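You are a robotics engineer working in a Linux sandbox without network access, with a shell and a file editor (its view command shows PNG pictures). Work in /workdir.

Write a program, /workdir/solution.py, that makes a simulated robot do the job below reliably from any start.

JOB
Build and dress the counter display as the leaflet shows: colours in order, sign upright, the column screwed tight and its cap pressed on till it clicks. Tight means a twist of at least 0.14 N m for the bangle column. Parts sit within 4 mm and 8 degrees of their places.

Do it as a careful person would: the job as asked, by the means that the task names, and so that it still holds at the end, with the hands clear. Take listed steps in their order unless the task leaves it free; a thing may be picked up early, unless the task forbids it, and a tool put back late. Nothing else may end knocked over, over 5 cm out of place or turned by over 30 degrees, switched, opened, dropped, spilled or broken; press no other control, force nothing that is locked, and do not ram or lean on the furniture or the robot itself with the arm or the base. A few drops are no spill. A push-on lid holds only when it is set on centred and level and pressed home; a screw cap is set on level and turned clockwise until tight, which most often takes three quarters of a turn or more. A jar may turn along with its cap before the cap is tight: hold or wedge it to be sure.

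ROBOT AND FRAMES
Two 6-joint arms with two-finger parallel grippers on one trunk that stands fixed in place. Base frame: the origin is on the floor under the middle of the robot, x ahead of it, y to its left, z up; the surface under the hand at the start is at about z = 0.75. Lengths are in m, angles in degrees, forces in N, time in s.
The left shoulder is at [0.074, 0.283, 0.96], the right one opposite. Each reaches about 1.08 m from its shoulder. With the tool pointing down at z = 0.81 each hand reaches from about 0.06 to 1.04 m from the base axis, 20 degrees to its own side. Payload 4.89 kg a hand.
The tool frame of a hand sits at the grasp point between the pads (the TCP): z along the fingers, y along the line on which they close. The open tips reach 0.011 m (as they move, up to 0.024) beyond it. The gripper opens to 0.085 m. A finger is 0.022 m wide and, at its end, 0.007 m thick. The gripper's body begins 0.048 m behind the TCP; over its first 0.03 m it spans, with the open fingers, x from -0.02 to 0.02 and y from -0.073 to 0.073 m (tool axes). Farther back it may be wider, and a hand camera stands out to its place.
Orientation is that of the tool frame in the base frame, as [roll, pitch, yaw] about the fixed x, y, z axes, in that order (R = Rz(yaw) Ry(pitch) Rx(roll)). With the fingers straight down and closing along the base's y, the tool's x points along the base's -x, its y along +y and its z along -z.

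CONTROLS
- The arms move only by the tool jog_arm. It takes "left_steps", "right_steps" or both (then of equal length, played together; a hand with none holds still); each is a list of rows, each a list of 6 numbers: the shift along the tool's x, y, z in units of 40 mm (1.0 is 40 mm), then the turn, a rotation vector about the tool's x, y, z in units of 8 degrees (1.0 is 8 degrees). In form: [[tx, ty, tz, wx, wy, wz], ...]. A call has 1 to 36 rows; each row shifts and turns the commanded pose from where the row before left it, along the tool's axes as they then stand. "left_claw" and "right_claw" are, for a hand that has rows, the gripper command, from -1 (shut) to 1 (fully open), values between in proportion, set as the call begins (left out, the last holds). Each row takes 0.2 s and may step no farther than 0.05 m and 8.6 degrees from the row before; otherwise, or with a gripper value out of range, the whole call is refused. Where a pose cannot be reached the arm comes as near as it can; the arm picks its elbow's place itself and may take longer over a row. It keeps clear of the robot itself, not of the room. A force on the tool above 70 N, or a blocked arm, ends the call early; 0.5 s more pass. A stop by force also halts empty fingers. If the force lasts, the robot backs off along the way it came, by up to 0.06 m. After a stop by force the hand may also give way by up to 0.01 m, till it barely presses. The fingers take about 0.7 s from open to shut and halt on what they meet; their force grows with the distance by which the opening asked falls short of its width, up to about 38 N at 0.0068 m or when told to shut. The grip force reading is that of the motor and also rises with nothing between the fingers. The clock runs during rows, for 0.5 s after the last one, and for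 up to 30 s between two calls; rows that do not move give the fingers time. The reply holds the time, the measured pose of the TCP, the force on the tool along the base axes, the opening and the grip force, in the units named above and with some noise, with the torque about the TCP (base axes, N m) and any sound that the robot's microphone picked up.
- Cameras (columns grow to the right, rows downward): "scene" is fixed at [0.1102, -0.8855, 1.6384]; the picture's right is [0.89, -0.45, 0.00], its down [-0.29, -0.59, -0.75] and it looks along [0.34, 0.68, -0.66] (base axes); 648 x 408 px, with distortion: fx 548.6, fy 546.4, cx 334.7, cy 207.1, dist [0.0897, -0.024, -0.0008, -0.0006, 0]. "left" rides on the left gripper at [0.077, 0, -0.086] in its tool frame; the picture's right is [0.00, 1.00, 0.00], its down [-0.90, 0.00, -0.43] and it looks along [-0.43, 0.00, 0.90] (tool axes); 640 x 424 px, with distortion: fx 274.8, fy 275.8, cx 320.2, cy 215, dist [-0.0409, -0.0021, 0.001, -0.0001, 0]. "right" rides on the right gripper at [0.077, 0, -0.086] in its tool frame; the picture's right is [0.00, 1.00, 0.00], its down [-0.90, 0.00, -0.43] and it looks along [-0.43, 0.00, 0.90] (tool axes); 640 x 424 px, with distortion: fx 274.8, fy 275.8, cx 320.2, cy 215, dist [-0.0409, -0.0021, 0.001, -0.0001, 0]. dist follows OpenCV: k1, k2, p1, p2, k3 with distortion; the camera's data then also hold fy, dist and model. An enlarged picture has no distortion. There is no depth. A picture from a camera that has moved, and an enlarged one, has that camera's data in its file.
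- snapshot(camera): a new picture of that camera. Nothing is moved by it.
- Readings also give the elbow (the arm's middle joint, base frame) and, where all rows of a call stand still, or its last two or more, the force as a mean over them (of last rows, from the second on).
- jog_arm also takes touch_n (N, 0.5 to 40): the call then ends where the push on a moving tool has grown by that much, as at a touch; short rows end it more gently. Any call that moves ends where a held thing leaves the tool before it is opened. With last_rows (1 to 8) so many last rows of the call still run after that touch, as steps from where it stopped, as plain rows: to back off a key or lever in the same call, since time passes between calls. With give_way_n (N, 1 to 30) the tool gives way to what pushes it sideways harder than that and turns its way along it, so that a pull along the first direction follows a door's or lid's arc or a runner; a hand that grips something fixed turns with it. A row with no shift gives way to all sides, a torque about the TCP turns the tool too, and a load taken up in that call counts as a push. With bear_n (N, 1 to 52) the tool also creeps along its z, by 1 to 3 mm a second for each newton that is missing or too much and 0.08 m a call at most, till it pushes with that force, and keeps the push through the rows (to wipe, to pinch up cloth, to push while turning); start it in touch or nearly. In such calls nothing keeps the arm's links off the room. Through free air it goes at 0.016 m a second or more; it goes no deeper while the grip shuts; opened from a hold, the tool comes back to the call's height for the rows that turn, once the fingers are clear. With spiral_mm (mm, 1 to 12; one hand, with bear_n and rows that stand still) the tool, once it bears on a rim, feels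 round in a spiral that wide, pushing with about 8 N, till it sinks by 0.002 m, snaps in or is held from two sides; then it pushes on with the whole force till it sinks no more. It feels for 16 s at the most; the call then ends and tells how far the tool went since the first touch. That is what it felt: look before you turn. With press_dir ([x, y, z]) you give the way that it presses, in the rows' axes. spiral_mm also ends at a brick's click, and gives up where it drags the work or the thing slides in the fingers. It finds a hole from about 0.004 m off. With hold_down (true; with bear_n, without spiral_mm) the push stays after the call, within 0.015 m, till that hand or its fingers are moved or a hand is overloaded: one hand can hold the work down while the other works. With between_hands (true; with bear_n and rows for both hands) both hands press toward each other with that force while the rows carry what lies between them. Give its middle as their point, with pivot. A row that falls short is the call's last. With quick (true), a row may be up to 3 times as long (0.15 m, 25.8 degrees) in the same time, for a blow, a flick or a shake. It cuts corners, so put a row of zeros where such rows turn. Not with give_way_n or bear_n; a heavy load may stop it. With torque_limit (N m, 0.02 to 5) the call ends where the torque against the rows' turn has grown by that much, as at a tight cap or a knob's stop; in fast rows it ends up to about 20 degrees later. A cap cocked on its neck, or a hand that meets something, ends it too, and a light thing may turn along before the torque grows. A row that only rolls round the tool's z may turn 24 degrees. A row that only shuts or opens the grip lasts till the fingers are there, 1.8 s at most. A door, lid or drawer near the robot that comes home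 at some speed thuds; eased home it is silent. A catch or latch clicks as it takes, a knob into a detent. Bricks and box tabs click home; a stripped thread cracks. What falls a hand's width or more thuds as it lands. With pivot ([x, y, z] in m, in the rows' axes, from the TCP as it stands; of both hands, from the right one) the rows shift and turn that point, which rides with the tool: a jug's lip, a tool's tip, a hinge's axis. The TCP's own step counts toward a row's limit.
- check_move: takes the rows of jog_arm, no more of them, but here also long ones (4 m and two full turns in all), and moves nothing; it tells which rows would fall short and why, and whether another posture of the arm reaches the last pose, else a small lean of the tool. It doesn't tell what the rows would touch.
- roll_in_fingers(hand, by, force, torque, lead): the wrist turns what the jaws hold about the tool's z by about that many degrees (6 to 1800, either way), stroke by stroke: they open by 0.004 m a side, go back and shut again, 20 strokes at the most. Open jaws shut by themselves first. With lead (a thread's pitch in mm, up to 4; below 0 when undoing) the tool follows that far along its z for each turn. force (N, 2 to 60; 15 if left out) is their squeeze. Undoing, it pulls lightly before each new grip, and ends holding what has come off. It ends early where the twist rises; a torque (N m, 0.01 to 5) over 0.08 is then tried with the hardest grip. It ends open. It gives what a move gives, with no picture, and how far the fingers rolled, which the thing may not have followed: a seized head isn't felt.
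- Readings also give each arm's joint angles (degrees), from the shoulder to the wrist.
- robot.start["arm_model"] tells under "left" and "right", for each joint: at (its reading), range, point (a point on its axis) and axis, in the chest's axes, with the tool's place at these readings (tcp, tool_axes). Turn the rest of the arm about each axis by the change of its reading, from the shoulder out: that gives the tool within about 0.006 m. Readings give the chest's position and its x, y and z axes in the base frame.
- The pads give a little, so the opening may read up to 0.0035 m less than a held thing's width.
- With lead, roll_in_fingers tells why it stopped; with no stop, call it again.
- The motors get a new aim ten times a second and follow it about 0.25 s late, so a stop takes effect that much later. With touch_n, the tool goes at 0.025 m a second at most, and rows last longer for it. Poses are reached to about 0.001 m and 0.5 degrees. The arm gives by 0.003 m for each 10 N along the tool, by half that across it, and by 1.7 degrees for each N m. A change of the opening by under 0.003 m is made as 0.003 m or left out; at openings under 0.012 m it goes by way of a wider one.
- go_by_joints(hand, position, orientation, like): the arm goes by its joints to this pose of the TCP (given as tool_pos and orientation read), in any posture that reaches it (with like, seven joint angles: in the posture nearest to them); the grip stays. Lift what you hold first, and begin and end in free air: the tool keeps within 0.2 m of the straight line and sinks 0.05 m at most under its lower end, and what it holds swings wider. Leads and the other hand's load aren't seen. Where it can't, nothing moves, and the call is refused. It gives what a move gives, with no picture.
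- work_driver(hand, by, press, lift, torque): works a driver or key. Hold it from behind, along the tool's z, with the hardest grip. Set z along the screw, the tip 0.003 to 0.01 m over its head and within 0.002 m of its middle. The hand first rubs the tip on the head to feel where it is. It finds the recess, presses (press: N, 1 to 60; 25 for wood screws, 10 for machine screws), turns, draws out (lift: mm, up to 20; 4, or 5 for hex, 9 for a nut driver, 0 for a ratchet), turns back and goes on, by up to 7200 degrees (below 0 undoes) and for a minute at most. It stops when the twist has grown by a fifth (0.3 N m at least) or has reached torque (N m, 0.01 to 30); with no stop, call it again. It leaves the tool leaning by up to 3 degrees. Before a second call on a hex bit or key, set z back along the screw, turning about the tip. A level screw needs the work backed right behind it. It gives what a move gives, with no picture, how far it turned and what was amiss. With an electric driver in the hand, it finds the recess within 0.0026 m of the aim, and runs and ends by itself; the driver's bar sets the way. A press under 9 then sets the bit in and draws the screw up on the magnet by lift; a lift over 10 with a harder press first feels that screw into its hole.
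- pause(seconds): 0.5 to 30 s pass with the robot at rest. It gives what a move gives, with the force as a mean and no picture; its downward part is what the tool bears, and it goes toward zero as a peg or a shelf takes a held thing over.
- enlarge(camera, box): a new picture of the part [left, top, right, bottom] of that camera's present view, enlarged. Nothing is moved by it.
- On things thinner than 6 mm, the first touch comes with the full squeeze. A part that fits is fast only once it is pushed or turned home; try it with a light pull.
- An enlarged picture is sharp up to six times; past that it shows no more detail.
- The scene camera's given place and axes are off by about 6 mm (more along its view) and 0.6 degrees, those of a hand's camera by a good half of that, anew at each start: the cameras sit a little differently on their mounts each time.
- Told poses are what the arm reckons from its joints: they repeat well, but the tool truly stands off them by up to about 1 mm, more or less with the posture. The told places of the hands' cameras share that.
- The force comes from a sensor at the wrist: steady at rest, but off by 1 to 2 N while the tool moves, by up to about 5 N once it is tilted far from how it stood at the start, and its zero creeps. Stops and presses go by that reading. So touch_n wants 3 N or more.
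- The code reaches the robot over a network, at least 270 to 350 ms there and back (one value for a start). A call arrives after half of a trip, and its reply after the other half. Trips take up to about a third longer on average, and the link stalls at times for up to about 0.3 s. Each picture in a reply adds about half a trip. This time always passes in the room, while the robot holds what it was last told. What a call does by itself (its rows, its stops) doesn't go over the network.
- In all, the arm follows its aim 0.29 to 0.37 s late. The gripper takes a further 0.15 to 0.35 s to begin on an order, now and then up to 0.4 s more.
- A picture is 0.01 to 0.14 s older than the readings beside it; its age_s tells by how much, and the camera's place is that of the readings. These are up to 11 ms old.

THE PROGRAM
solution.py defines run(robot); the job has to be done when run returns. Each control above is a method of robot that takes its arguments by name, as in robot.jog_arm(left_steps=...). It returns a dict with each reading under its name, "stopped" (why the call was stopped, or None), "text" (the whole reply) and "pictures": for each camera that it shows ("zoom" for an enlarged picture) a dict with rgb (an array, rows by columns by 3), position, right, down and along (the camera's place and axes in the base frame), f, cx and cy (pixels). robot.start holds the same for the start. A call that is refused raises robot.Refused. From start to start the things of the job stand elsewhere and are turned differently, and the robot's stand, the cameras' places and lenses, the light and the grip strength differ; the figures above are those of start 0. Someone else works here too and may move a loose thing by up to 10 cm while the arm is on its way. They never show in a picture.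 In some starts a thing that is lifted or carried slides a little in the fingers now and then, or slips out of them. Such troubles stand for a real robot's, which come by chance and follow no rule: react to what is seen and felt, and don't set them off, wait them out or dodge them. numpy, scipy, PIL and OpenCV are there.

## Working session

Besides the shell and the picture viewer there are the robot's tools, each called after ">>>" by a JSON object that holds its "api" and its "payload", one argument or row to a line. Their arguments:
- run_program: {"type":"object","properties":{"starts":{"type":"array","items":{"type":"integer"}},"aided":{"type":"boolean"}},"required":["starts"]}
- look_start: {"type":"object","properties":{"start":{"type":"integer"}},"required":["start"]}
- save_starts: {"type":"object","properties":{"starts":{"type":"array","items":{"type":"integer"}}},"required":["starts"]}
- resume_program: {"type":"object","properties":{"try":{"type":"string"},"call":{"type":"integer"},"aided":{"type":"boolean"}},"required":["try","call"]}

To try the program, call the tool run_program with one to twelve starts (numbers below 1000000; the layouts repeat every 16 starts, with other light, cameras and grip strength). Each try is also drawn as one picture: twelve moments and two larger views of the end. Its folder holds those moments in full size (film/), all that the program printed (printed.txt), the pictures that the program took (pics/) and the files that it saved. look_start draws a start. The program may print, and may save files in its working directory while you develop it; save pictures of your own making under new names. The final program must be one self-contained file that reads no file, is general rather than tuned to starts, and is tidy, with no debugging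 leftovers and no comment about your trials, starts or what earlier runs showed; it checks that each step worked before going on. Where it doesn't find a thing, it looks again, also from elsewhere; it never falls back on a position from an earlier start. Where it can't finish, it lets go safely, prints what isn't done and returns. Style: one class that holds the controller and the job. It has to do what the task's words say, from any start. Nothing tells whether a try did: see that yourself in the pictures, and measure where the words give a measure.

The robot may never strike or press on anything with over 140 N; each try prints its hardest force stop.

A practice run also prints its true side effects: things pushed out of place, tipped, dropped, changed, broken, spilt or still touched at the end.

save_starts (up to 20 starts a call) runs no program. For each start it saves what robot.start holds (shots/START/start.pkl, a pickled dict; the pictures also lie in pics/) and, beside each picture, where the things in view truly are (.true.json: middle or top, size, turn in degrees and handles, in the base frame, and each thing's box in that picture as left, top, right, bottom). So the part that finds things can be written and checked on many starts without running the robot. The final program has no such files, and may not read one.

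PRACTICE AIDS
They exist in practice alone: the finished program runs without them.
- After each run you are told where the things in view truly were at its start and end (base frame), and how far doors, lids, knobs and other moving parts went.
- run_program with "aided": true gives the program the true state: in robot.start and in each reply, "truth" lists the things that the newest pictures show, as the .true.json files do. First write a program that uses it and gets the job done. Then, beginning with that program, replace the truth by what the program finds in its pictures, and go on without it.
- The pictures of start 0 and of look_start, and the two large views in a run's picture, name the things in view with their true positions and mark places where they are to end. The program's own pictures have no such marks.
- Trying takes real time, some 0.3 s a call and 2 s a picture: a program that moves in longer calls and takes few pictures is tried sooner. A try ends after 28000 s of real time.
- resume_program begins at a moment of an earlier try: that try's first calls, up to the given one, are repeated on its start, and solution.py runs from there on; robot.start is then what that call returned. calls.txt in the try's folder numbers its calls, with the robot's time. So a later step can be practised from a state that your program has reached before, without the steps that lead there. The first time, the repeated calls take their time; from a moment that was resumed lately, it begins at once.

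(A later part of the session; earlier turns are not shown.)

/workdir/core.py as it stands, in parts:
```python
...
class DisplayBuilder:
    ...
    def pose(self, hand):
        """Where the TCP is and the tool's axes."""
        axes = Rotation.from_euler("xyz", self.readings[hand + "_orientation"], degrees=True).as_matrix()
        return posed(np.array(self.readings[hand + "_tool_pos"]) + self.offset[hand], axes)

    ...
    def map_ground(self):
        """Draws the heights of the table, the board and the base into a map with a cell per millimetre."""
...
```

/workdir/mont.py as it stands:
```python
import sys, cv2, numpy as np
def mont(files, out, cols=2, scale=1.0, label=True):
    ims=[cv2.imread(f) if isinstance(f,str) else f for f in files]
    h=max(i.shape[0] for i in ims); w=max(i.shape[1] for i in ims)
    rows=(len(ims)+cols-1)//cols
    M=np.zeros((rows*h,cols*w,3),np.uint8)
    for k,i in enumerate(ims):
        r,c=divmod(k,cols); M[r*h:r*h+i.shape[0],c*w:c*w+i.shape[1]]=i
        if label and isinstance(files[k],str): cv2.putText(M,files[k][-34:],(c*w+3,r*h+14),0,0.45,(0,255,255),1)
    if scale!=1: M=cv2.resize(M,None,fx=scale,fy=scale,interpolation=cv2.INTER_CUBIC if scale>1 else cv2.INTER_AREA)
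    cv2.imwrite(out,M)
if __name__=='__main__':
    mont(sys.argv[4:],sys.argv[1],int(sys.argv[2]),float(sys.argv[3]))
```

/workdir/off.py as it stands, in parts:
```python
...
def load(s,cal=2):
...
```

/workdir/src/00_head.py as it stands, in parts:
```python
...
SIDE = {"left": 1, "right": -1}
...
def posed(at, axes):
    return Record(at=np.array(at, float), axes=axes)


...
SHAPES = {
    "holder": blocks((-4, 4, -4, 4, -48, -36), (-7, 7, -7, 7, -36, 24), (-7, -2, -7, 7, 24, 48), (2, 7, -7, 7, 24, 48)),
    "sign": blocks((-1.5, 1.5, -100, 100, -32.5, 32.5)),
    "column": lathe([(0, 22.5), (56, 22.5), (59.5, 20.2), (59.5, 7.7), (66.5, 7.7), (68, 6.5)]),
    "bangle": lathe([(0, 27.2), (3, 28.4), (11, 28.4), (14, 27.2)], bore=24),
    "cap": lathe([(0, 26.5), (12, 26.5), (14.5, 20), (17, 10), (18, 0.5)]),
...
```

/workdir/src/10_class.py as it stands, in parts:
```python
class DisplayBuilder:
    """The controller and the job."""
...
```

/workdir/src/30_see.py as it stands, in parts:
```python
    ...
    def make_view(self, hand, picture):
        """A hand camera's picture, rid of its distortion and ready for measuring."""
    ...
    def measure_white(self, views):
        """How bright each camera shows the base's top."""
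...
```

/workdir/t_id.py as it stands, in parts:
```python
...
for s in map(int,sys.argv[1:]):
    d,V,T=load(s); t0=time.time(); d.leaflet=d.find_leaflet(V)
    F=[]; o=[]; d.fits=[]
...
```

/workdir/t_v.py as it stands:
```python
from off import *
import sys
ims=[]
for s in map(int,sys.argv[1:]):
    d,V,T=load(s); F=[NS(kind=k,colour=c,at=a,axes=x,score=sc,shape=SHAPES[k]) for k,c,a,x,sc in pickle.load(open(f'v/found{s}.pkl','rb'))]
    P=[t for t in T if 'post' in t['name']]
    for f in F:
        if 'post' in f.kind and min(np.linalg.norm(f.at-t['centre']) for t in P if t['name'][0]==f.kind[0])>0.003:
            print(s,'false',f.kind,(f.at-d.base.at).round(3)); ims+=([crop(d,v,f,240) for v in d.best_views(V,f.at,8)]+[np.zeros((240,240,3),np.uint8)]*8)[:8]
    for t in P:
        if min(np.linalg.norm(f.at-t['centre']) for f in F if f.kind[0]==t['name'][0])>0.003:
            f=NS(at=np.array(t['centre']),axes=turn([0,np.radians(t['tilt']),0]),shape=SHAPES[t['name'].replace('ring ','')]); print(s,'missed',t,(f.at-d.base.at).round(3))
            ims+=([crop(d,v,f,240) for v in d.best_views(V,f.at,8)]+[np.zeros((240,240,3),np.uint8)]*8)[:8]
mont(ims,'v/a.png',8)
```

>>> {"api": "run_program", "payload": {
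  "starts": [16,17,18,19,20,21,22,23],
  "aided": true
}}

```text
start 16: the program ran to its end; ended at 143 s after 69 calls; force stops 0; side effects: none; picture: runs/009_start16/film.png
truly, at the start (base frame, m): short ring post middle [0.754, 0.304, 0.788], turned 121.0 degrees; resin ring middle [0.695, 0.44, 0.755], turned 180.0 degrees; medium ring post middle [0.784, 0.223, 0.766], turned 24.0 degrees; resin ring middle [0.517, 0.189, 0.767], turned -147.0 degrees; tall ring post middle [0.527, 0.34, 0.802], turned -154.0 degrees; resin ring middle [0.634, 0.43, 0.761], turned 22.0 degrees; medium ring post middle [0.758, 0.106, 0.795], turned -136.0 degrees; resin ring middle [0.414, 0.203, 0.755], turned -84.0 degrees; short ring post middle [0.66, 0.251, 0.79], turned -90.0 degrees; resin ring middle [0.778, 0.413, 0.755], turned -86.0 degrees; sign holder middle [0.66, 0.37, 0.812], turned -90.0 degrees; sign holder middle [0.66, 0.31, 0.812], turned -90.0 degrees; display sign middle [0.495, 0.05, 0.794], turned -90.0 degrees; small resin bangle middle [0.62, -0.26, 0.769], turned -90.0 degrees; small resin bangle middle [0.461, -0.165, 0.769], turned -129.0 degrees; small resin bangle middle [0.54, -0.302, 0.769], turned 76.0 degrees
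truly, at the end (base frame, m): short ring post middle [0.754, 0.304, 0.788], turned 121.0 degrees; resin ring middle [0.695, 0.44, 0.755], turned 180.0 degrees; medium ring post middle [0.784, 0.223, 0.766], turned 24.0 degrees; resin ring middle [0.517, 0.189, 0.767], turned -147.0 degrees; tall ring post middle [0.527, 0.34, 0.802], turned -154.0 degrees; resin ring middle [0.634, 0.43, 0.761], turned 22.0 degrees; medium ring post middle [0.758, 0.106, 0.795], turned -136.0 degrees; resin ring middle [0.414, 0.203, 0.755], turned -84.0 degrees; short ring post middle [0.66, 0.251, 0.79], turned -90.0 degrees; resin ring middle [0.778, 0.413, 0.755], turned -86.0 degrees; sign holder middle [0.66, 0.37, 0.812], turned -90.0 degrees; sign holder middle [0.66, 0.31, 0.812], turned -90.0 degrees; display sign middle [0.495, 0.05, 0.794], turned -90.0 degrees; small resin bangle middle [0.62, -0.26, 0.769], turned -90.0 degrees; small resin bangle middle [0.461, -0.165, 0.769], turned -129.0 degrees; small resin bangle middle [0.54, -0.302, 0.769], turned 76.0 degrees
cal 10 27 3
survey 30 68 5 141.9
{'position': array([0.7982, 0.4299, 1.0251]), 'right': array([ 0.4966, -0.8679,  0.0012]), 'down': array([-0.7862, -0.4492,  0.4244]), 'along': array([-0.3679, -0.2118, -0.9055]), 'f': 1226.7, 'cx': -614.3, 'cy': -321.8, 'age_s': 0.028} {'camera': 'left', 'box': [456, 287, 584, 372]} [-0.3679 -0.2117 -0.9055]

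start 17: the program ran to its end; ended at 143 s after 69 calls; force stops 0; side effects: none; picture: runs/009_start17/film.png
truly, at the start (base frame, m): short ring post middle [0.565, 0.237, 0.79], turned -90.0 degrees; resin ring middle [0.461, 0.249, 0.767], turned 97.0 degrees; medium ring post middle [0.662, 0.243, 0.783], turned -33.0 degrees; resin ring middle [0.31, 0.294, 0.767], turned -97.0 degrees; tall ring post middle [0.401, 0.299, 0.802], turned 77.0 degrees; resin ring middle [0.281, 0.205, 0.755], turned 6.0 degrees; medium ring post middle [0.614, 0.139, 0.795], turned 172.0 degrees; resin ring middle [0.342, 0.129, 0.767], turned -161.0 degrees; short ring post middle [0.609, 0.084, 0.788], turned -131.0 degrees; resin ring middle [0.435, 0.171, 0.767], turned -141.0 degrees; sign holder middle [0.51, 0.27, 0.812], turned -90.0 degrees; sign holder middle [0.51, 0.21, 0.812], turned -90.0 degrees; display sign middle [0.345, -0.05, 0.794], turned -90.0 degrees; small resin bangle middle [0.47, -0.36, 0.769], turned -90.0 degrees; small resin bangle middle [0.287, -0.209, 0.766], turned -84.0 degrees; small resin bangle middle [0.322, -0.328, 0.769], turned 116.0 degrees
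truly, at the end (base frame, m): short ring post middle [0.565, 0.237, 0.79], turned -90.0 degrees; resin ring middle [0.461, 0.249, 0.767], turned 97.0 degrees; medium ring post middle [0.662, 0.243, 0.783], turned -33.0 degrees; tall ring post middle [0.401, 0.299, 0.802], turned 77.0 degrees; resin ring middle [0.281, 0.205, 0.755], turned 6.0 degrees; medium ring post middle [0.614, 0.139, 0.795], turned 172.0 degrees; resin ring middle [0.342, 0.129, 0.767], turned -161.0 degrees; short ring post middle [0.609, 0.084, 0.788], turned -131.0 degrees; resin ring middle [0.435, 0.171, 0.767], turned -141.0 degrees; sign holder middle [0.51, 0.27, 0.812], turned -90.0 degrees; sign holder middle [0.51, 0.21, 0.812], turned -90.0 degrees; display sign middle [0.345, -0.05, 0.794], turned -90.0 degrees; small resin bangle middle [0.47, -0.36, 0.769], turned -90.0 degrees; small resin bangle middle [0.287, -0.209, 0.766], turned -84.0 degrees; small resin bangle middle [0.322, -0.328, 0.769], turned 116.0 degrees; small resin bangle middle [0.281, -0.058, 0.765], turned 94.0 degrees
cal 10 25 4
survey 30 68 5 141.5
{'position': array([0.6476, 0.329 , 1.0248]), 'right': array([ 0.4975, -0.8674, -0.0038]), 'down': array([-0.785 , -0.452 ,  0.4237]), 'along': array([-0.3692, -0.2078, -0.9058]), 'f': 1226.7, 'cx': -614.3, 'cy': -321.8, 'age_s': 0.044} {'camera': 'left', 'box': [456, 287, 584, 372]} [-0.3692 -0.2078 -0.9058]

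start 18: the program ran to its end; ended at 140 s after 67 calls; force stops 0; side effects: none; picture: runs/009_start18/film.png
truly, at the start (base frame, m): short ring post middle [0.515, 0.294, 0.79], turned -75.0 degrees; resin ring middle [0.527, 0.413, 0.767], turned -71.0 degrees; medium ring post middle [0.556, 0.277, 0.795], turned -70.0 degrees; resin ring middle [0.32, 0.251, 0.767], turned 142.0 degrees; tall ring post middle [0.378, 0.242, 0.802], turned -167.0 degrees; resin ring middle [0.239, 0.298, 0.763], turned 60.0 degrees; medium ring post middle [0.6, 0.302, 0.783], turned 150.0 degrees; resin ring middle [0.251, 0.127, 0.767], turned 131.0 degrees; short ring post middle [0.55, 0.163, 0.788], turned -84.0 degrees; resin ring middle [0.267, 0.196, 0.767], turned 141.0 degrees; sign holder middle [0.46, 0.37, 0.812], turned -90.0 degrees; sign holder middle [0.46, 0.31, 0.812], turned -90.0 degrees; display sign middle [0.295, 0.05, 0.794], turned -90.0 degrees; small resin bangle middle [0.314, -0.186, 0.769], turned -89.0 degrees; small resin bangle middle [0.238, -0.159, 0.767], turned -93.0 degrees; small resin bangle middle [0.263, -0.27, 0.769], turned -11.0 degrees
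truly, at the end (base frame, m): short ring post middle [0.515, 0.294, 0.79], turned -75.0 degrees; resin ring middle [0.527, 0.413, 0.767], turned -71.0 degrees; medium ring post middle [0.556, 0.277, 0.795], turned -70.0 degrees; resin ring middle [0.32, 0.251, 0.767], turned 142.0 degrees; tall ring post middle [0.378, 0.242, 0.802], turned -167.0 degrees; resin ring middle [0.239, 0.298, 0.763], turned 60.0 degrees; medium ring post middle [0.6, 0.302, 0.783], turned 150.0 degrees; resin ring middle [0.251, 0.127, 0.767], turned 131.0 degrees; short ring post middle [0.55, 0.163, 0.788], turned -84.0 degrees; resin ring middle [0.267, 0.196, 0.767], turned 141.0 degrees; sign holder middle [0.46, 0.37, 0.812], turned -90.0 degrees; sign holder middle [0.46, 0.31, 0.812], turned -90.0 degrees; display sign middle [0.295, 0.05, 0.794], turned -90.0 degrees; small resin bangle middle [0.314, -0.186, 0.769], turned -89.0 degrees; small resin bangle middle [0.238, -0.159, 0.767], turned -93.0 degrees; small resin bangle middle [0.263, -0.27, 0.769], turned -11.0 degrees
cal 10 25 3
survey 30 66 5 138.2
{'position': array([0.5984, 0.4277, 1.0253]), 'right': array([ 0.501 , -0.8655,  0.0033]), 'down': array([-0.7862, -0.4534,  0.4199]), 'along': array([-0.3619, -0.2129, -0.9076]), 'f': 1226.7, 'cx': -614.3, 'cy': -321.8, 'age_s': 0.025} {'camera': 'left', 'box': [456, 287, 584, 372]} [-0.362  -0.2129 -0.9075]

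start 19: the program ran to its end; ended at 138 s after 67 calls; force stops 0; side effects: none; picture: runs/009_start19/film.png
truly, at the start (base frame, m): short ring post middle [0.661, 0.045, 0.788], turned 10.0 degrees; resin ring middle [0.339, -0.008, 0.763], turned 27.0 degrees; medium ring post middle [0.678, 0.285, 0.783], turned 169.0 degrees; resin ring middle [0.333, 0.271, 0.763], turned -94.0 degrees; tall ring post middle [0.635, 0.399, 0.763], turned 0.0 degrees; resin ring middle [0.337, 0.21, 0.762], turned 121.0 degrees; medium ring post middle [0.648, 0.234, 0.795], turned -13.0 degrees; resin ring middle [0.506, 0.389, 0.755], turned 5.0 degrees; short ring post middle [0.645, 0.152, 0.788], turned -3.0 degrees; resin ring middle [0.402, 0.359, 0.767], turned 69.0 degrees; sign holder middle [0.56, 0.32, 0.812], turned -90.0 degrees; sign holder middle [0.56, 0.26, 0.812], turned -90.0 degrees; display sign middle [0.395, 0.0, 0.794], turned -90.0 degrees; small resin bangle middle [0.34, -0.166, 0.767], turned 115.0 degrees; small resin bangle middle [0.369, -0.336, 0.769], turned 136.0 degrees; small resin bangle middle [0.486, -0.34, 0.769], turned -135.0 degrees
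truly, at the end (base frame, m): short ring post middle [0.661, 0.045, 0.788], turned 10.0 degrees; resin ring middle [0.339, -0.008, 0.763], turned 27.0 degrees; medium ring post middle [0.678, 0.285, 0.783], turned 169.0 degrees; resin ring middle [0.333, 0.271, 0.763], turned -94.0 degrees; tall ring post middle [0.635, 0.399, 0.763], turned 0.0 degrees; resin ring middle [0.337, 0.21, 0.762], turned 121.0 degrees; medium ring post middle [0.648, 0.234, 0.795], turned -13.0 degrees; resin ring middle [0.506, 0.389, 0.755], turned 5.0 degrees; short ring post middle [0.645, 0.152, 0.788], turned -3.0 degrees; resin ring middle [0.402, 0.359, 0.767], turned 69.0 degrees; sign holder middle [0.56, 0.32, 0.812], turned -90.0 degrees; sign holder middle [0.56, 0.26, 0.812], turned -90.0 degrees; display sign middle [0.395, 0.0, 0.794], turned -90.0 degrees; small resin bangle middle [0.34, -0.166, 0.767], turned 115.0 degrees; small resin bangle middle [0.369, -0.336, 0.769], turned 136.0 degrees; small resin bangle middle [0.486, -0.34, 0.769], turned -135.0 degrees
cal 10 25 4
survey 30 66 5 136.7
{'position': array([0.6981, 0.3782, 1.0239]), 'right': array([ 0.4967, -0.8679,  0.0017]), 'down': array([-0.7869, -0.4496,  0.4227]), 'along': array([-0.3661, -0.2113, -0.9063]), 'f': 1226.7, 'cx': -614.3, 'cy': -321.8, 'age_s': 0.102} {'camera': 'left', 'box': [456, 287, 584, 372]} [-0.366  -0.2112 -0.9064]

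start 20: the program ran to its end; ended at 140 s after 67 calls; force stops 0; side effects: none; picture: runs/009_start20/film.png
truly, at the start (base frame, m): short ring post middle [0.615, 0.287, 0.79], turned -90.0 degrees; resin ring middle [0.33, 0.091, 0.755], turned 109.0 degrees; medium ring post middle [0.699, -0.136, 0.771], turned 93.0 degrees; resin ring middle [0.449, 0.341, 0.767], turned 178.0 degrees; tall ring post middle [0.508, 0.424, 0.762], turned -98.0 degrees; resin ring middle [0.351, 0.307, 0.767], turned 121.0 degrees; medium ring post middle [0.707, 0.265, 0.783], turned -94.0 degrees; resin ring middle [0.381, 0.186, 0.767], turned -135.0 degrees; short ring post middle [0.656, 0.283, 0.788], turned 34.0 degrees; resin ring middle [0.374, 0.357, 0.767], turned 52.0 degrees; sign holder middle [0.56, 0.32, 0.812], turned -90.0 degrees; sign holder middle [0.56, 0.26, 0.812], turned -90.0 degrees; display sign middle [0.395, 0.0, 0.794], turned -90.0 degrees; small resin bangle middle [0.332, -0.18, 0.765], turned -91.0 degrees; small resin bangle middle [0.439, -0.285, 0.769], turned 39.0 degrees; small resin bangle middle [0.546, -0.214, 0.769], turned 103.0 degrees
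truly, at the end (base frame, m): short ring post middle [0.615, 0.287, 0.79], turned -90.0 degrees; resin ring middle [0.33, 0.091, 0.755], turned 109.0 degrees; medium ring post middle [0.699, -0.136, 0.771], turned 93.0 degrees; resin ring middle [0.449, 0.341, 0.767], turned 178.0 degrees; tall ring post middle [0.508, 0.424, 0.762], turned -98.0 degrees; resin ring middle [0.351, 0.307, 0.767], turned 121.0 degrees; medium ring post middle [0.707, 0.265, 0.783], turned -94.0 degrees; resin ring middle [0.381, 0.186, 0.767], turned -135.0 degrees; short ring post middle [0.656, 0.283, 0.788], turned 34.0 degrees; resin ring middle [0.374, 0.357, 0.767], turned 52.0 degrees; sign holder middle [0.56, 0.32, 0.812], turned -90.0 degrees; sign holder middle [0.56, 0.26, 0.812], turned -90.0 degrees; display sign middle [0.395, 0.0, 0.794], turned -90.0 degrees; small resin bangle middle [0.332, -0.18, 0.765], turned -91.0 degrees; small resin bangle middle [0.439, -0.285, 0.769], turned 39.0 degrees; small resin bangle middle [0.546, -0.214, 0.769], turned 103.0 degrees
cal 10 25 3
survey 30 66 5 139.2
{'position': array([0.6981, 0.3785, 1.024 ]), 'right': array([ 4.969e-01, -8.678e-01,  8.000e-04]), 'down': array([-0.7863, -0.4498,  0.4236]), 'along': array([-0.3671, -0.2111, -0.9059]), 'f': 1226.7, 'cx': -614.3, 'cy': -321.8, 'age_s': 0.04} {'camera': 'left', 'box': [456, 287, 584, 372]} [-0.3674 -0.211  -0.9058]

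start 21: the program ran to its end; ended at 140 s after 68 calls; force stops 0; side effects: none; picture: runs/009_start21/film.png
truly, at the start (base frame, m): short ring post middle [0.626, 0.277, 0.776], turned 129.0 degrees; resin ring middle [0.308, 0.085, 0.767], turned -36.0 degrees; medium ring post middle [0.603, 0.036, 0.795], turned -119.0 degrees; resin ring middle [0.309, 0.143, 0.767], turned 146.0 degrees; tall ring post middle [0.371, 0.262, 0.802], turned 36.0 degrees; resin ring middle [0.506, 0.383, 0.763], turned -172.0 degrees; medium ring post middle [0.613, 0.22, 0.795], turned 177.0 degrees; resin ring middle [0.395, 0.385, 0.755], turned 16.0 degrees; short ring post middle [0.51, 0.201, 0.79], turned -90.0 degrees; resin ring middle [0.408, 0.199, 0.767], turned -112.0 degrees; sign holder middle [0.51, 0.32, 0.812], turned -90.0 degrees; sign holder middle [0.51, 0.26, 0.812], turned -90.0 degrees; display sign middle [0.345, 0.0, 0.794], turned -90.0 degrees; small resin bangle middle [0.42, -0.368, 0.769], turned -18.0 degrees; small resin bangle middle [0.375, -0.215, 0.769], turned -90.0 degrees; small resin bangle middle [0.32, -0.32, 0.769], turned -76.0 degrees
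truly, at the end (base frame, m): short ring post middle [0.626, 0.277, 0.776], turned 129.0 degrees; resin ring middle [0.308, 0.085, 0.767], turned -36.0 degrees; medium ring post middle [0.603, 0.036, 0.795], turned -119.0 degrees; resin ring middle [0.309, 0.143, 0.767], turned 146.0 degrees; tall ring post middle [0.371, 0.262, 0.802], turned 36.0 degrees; resin ring middle [0.506, 0.383, 0.763], turned -172.0 degrees; medium ring post middle [0.613, 0.22, 0.795], turned 177.0 degrees; resin ring middle [0.395, 0.385, 0.755], turned 16.0 degrees; short ring post middle [0.51, 0.201, 0.79], turned -90.0 degrees; resin ring middle [0.408, 0.199, 0.767], turned -112.0 degrees; sign holder middle [0.51, 0.32, 0.812], turned -90.0 degrees; sign holder middle [0.51, 0.26, 0.812], turned -90.0 degrees; display sign middle [0.345, 0.0, 0.794], turned -90.0 degrees; small resin bangle middle [0.42, -0.368, 0.769], turned -18.0 degrees; small resin bangle middle [0.375, -0.215, 0.769], turned -90.0 degrees; small resin bangle middle [0.32, -0.32, 0.769], turned -76.0 degrees
cal 10 25 3
survey 30 67 5 138.8
{'position': array([0.6476, 0.378 , 1.0241]), 'right': array([ 0.4959, -0.8684, -0.0009]), 'down': array([-0.7879, -0.4503,  0.4199]), 'along': array([-0.3651, -0.2076, -0.9076]), 'f': 1226.7, 'cx': -614.3, 'cy': -321.8, 'age_s': 0.022} {'camera': 'left', 'box': [456, 287, 584, 372]} [-0.3651 -0.2075 -0.9076]

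start 22: the program ran to its end; ended at 137 s after 67 calls; force stops 0; side effects: none; picture: runs/009_start22/film.png
truly, at the start (base frame, m): short ring post middle [0.691, 0.199, 0.761], turned 94.0 degrees; resin ring middle [0.525, 0.388, 0.767], turned 76.0 degrees; medium ring post middle [0.615, 0.251, 0.797], turned -90.0 degrees; resin ring middle [0.366, 0.4, 0.767], turned -15.0 degrees; tall ring post middle [0.442, 0.44, 0.79], turned -171.0 degrees; resin ring middle [0.433, 0.37, 0.767], turned 18.0 degrees; medium ring post middle [0.685, 0.292, 0.766], turned -29.0 degrees; resin ring middle [0.36, 0.339, 0.767], turned 173.0 degrees; short ring post middle [0.56, 0.251, 0.79], turned -90.0 degrees; resin ring middle [0.35, 0.121, 0.767], turned 160.0 degrees; sign holder middle [0.56, 0.37, 0.812], turned -90.0 degrees; sign holder middle [0.56, 0.31, 0.812], turned -90.0 degrees; display sign middle [0.395, 0.05, 0.794], turned -90.0 degrees; small resin bangle middle [0.515, -0.305, 0.769], turned 92.0 degrees; small resin bangle middle [0.368, -0.167, 0.769], turned -108.0 degrees; small resin bangle middle [0.335, -0.073, 0.766], turned -3.0 degrees
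truly, at the end (base frame, m): short ring post middle [0.691, 0.199, 0.761], turned 94.0 degrees; resin ring middle [0.525, 0.388, 0.767], turned 76.0 degrees; medium ring post middle [0.615, 0.251, 0.797], turned -90.0 degrees; resin ring middle [0.366, 0.4, 0.767], turned -15.0 degrees; tall ring post middle [0.442, 0.44, 0.79], turned -171.0 degrees; resin ring middle [0.433, 0.37, 0.767], turned 18.0 degrees; medium ring post middle [0.685, 0.292, 0.766], turned -29.0 degrees; resin ring middle [0.36, 0.339, 0.767], turned 173.0 degrees; short ring post middle [0.56, 0.251, 0.79], turned -90.0 degrees; resin ring middle [0.35, 0.121, 0.767], turned 160.0 degrees; sign holder middle [0.56, 0.37, 0.812], turned -90.0 degrees; sign holder middle [0.56, 0.31, 0.812], turned -90.0 degrees; display sign middle [0.395, 0.05, 0.794], turned -90.0 degrees; small resin bangle middle [0.515, -0.305, 0.769], turned 92.0 degrees; small resin bangle middle [0.368, -0.167, 0.769], turned -108.0 degrees; small resin bangle middle [0.335, -0.073, 0.766], turned -3.0 degrees
cal 10 25 4
survey 30 66 5 136.0
{'position': array([0.6976, 0.4291, 1.0255]), 'right': array([ 5.000e-01, -8.661e-01, -3.000e-04]), 'down': array([-0.7845, -0.453 ,  0.4235]), 'along': array([-0.3669, -0.2115, -0.9059]), 'f': 1226.7, 'cx': -614.3, 'cy': -321.8, 'age_s': 0.046} {'camera': 'left', 'box': [456, 287, 584, 372]} [-0.3669 -0.2114 -0.9059]

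start 23: the program ran to its end; ended at 139 s after 68 calls; force stops 0; side effects: none; picture: runs/009_start23/film.png
truly, at the start (base frame, m): short ring post middle [0.807, 0.164, 0.788], turned -167.0 degrees; resin ring middle [0.561, 0.304, 0.767], turned -13.0 degrees; medium ring post middle [0.8, 0.225, 0.795], turned -107.0 degrees; resin ring middle [0.605, 0.258, 0.767], turned 48.0 degrees; tall ring post middle [0.58, 0.35, 0.802], turned 68.0 degrees; resin ring middle [0.47, 0.156, 0.755], turned 24.0 degrees; medium ring post middle [0.865, 0.278, 0.783], turned -153.0 degrees; resin ring middle [0.489, -0.082, 0.763], turned 114.0 degrees; short ring post middle [0.799, 0.091, 0.788], turned 11.0 degrees; resin ring middle [0.693, 0.385, 0.755], turned -88.0 degrees; sign holder middle [0.71, 0.32, 0.812], turned -90.0 degrees; sign holder middle [0.71, 0.26, 0.812], turned -90.0 degrees; display sign middle [0.545, 0.0, 0.794], turned -90.0 degrees; small resin bangle middle [0.5, -0.225, 0.769], turned 95.0 degrees; small resin bangle middle [0.575, -0.215, 0.769], turned -90.0 degrees; small resin bangle middle [0.517, -0.359, 0.769], turned 84.0 degrees
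truly, at the end (base frame, m): short ring post middle [0.807, 0.164, 0.788], turned -167.0 degrees; resin ring middle [0.561, 0.304, 0.767], turned -13.0 degrees; medium ring post middle [0.8, 0.225, 0.795], turned -107.0 degrees; resin ring middle [0.605, 0.258, 0.767], turned 48.0 degrees; tall ring post middle [0.58, 0.35, 0.802], turned 68.0 degrees; resin ring middle [0.47, 0.156, 0.755], turned 24.0 degrees; medium ring post middle [0.865, 0.278, 0.783], turned -153.0 degrees; resin ring middle [0.489, -0.082, 0.763], turned 114.0 degrees; short ring post middle [0.799, 0.091, 0.788], turned 11.0 degrees; resin ring middle [0.693, 0.385, 0.755], turned -88.0 degrees; sign holder middle [0.71, 0.32, 0.812], turned -90.0 degrees; sign holder middle [0.71, 0.26, 0.812], turned -90.0 degrees; display sign middle [0.545, 0.0, 0.794], turned -90.0 degrees; small resin bangle middle [0.5, -0.225, 0.769], turned 95.0 degrees; small resin bangle middle [0.575, -0.215, 0.769], turned -90.0 degrees; small resin bangle middle [0.517, -0.359, 0.769], turned 84.0 degrees
cal 10 25 4
survey 30 67 5 138.1
{'position': array([0.8466, 0.3801, 1.0244]), 'right': array([ 0.5022, -0.8647,  0.0062]), 'down': array([-0.784 , -0.4523,  0.4251]), 'along': array([-0.3648, -0.2183, -0.9052]), 'f': 1226.7, 'cx': -614.3, 'cy': -321.8, 'age_s': 0.019} {'camera': 'left', 'box': [456, 287, 584, 372]} [-0.3649 -0.2184 -0.9051]
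```

```bash
cd /workdir && cat >> off.py <<'E'
def load2(s,pat='009'):
    st,L,T,(m,o,b,lf)=pickle.load(open(glob.glob(f'/workdir/runs/{pat}_start{s}/log.pkl')[0],'rb'))
    d=DisplayBuilder(NS(start=st)); d.mount,d.offset,d.base=m,o,b; d.board=posed(b.at,b.axes); d.map_ground(); V=[]; d.fits=[]
    for k,a,p,last in L:
        d.readings.update(last); v=d.make_view(a['camera'],p); v.tag=k; v.last=last; V.append(v)
    d.measure_white(V[1:11]); d.leaflet=NS(at=lf[0],axes=lf[1],shape=SHAPES['leaflet']); d.aim={h:d.pose(h) for h in SIDE}
    return d,V,T
E
sed -i 's/d,V,T=load(s); t0/d,V,T=load2(s); V=V[1:31]; t0/' t_id.py; sed -i 's/d,V,T=load(s);/d,V,T=load2(s);/' t_v.py
export OMP_NUM_THREADS=1 OPENBLAS_NUM_THREADS=1; (python3 t_id.py 16 17 18 19 > v/o1 & python3 t_id.py 20 21 22 23 > v/o2; wait); cat v/o1 v/o2
```

```text
16 96s 19 0.0 tea.76 yel.70 pin.64 bla.56 red.45 ora.73 gre.46 blu.60 pur.42 cap.66 sig.56 hol.51 hol.51 col.69 tP.71 sP.70 sP.62 mP.62 mP.61 | next [('sign', 0.56), ('medium post', 0.35)]
17 89s 19 -0.04 tea.72 yel.69 pin.76 bla.58 red.71 ora.62 gre.53 blu.72 pur.72 cap.67 sig.71 hol.50 hol.48 col.77 tP.63 sP.63 sP.61 mP.60 mP.56 | next [('sign', 0.71), ('sign', 0.39)]
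18 87s 19 -0.08 tea.76 yel.76 pin.76 bla.58 red.41(!1.2mm,13) ora.69 gre.52 blu.46(!1.0mm,8) pur.69 cap.69 sig.69 hol.46 hol.44 col.78 tP.65 sP.65 sP.58 mP.58 mP.47 | next [('sign', 0.69), ('sign', 0.37)]
19 95s 19 -0.06 tea.59 yel.66 pin.69 bla.54 red.49 ora.57 gre.54 blu.46 pur.55 cap.63 sig.57 hol.48 hol.44 col.72 sP.59 sP.58 mP.55 tP.52 mP.49 | next [('sign', 0.57), ('sign', 0.35)]
20 90s 19 -0.01 tea.65 yel.71 pin.74 bla.57 red.53 ora.63 gre.52 blu.68 pur.48 cap.63 sig.67 hol.46 hol.42 col.75 sP.60 mP.60 sP.56 tP.56 mP.53 | next [('sign', 0.67), ('sign', 0.38)]
21 88s 19 0.1 tea.64 yel.78 pin.77 bla.65 red.53 ora.62 gre.45 blu.47 pur.69 cap.74 sig.62 hol.48 hol.46 col.73 tP.70 sP.64 mP.63 mP.59 sP.50 | next [('sign', 0.62), ('sign', 0.35)]
22 86s 19 0.1 tea.68 yel.70 pin.71 bla.61 red.62 ora.59 gre.74 blu.61 pur.52 cap.67 sig.63 hol.48 hol.45 col.80 sP.69 mP.68 mP.60 sP.59 tP.50 | next [('sign', 0.63), ('sign', 0.33)]
23 96s 19 -0.03 tea.65 yel.68 pin.62 bla.40 red.62 ora.64 gre.55 blu.53 pur.44 cap.64 sig.63 hol.47 hol.47 col.69 sP.64 mP.61 tP.56 sP.53 mP.51 | next [('sign', 0.63), ('ring', 0.36)]
```

```bash
cd /workdir
ls src; cat src/40_find.py | sed -n 1,200p | wc -l; grep -n "    def " core.py | awk '{print $3}' | cut -d'(' -f1 | tr '\n' ' '
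```

```text
00_head.py
10_class.py
20_move.py
30_see.py
40_find.py
50_survey.py
165
radial normal distance distance __init__ pose opening kinematics joints_for posture_is_easy reaches room hand_points drive move set_fingers route raised travel take_turn park look camera make_view place_view rays project shown sample on_level dark_spots match_base hole_pixels solve_mounts misses outline edge_offsets refine agreement measure_white map_ground cells ground resting_height colour_map edge_map best_views search sweep behind_leaflet rate fit_near gap identify find_leaflet viewpoint look_from find_base calibrate survey 
```

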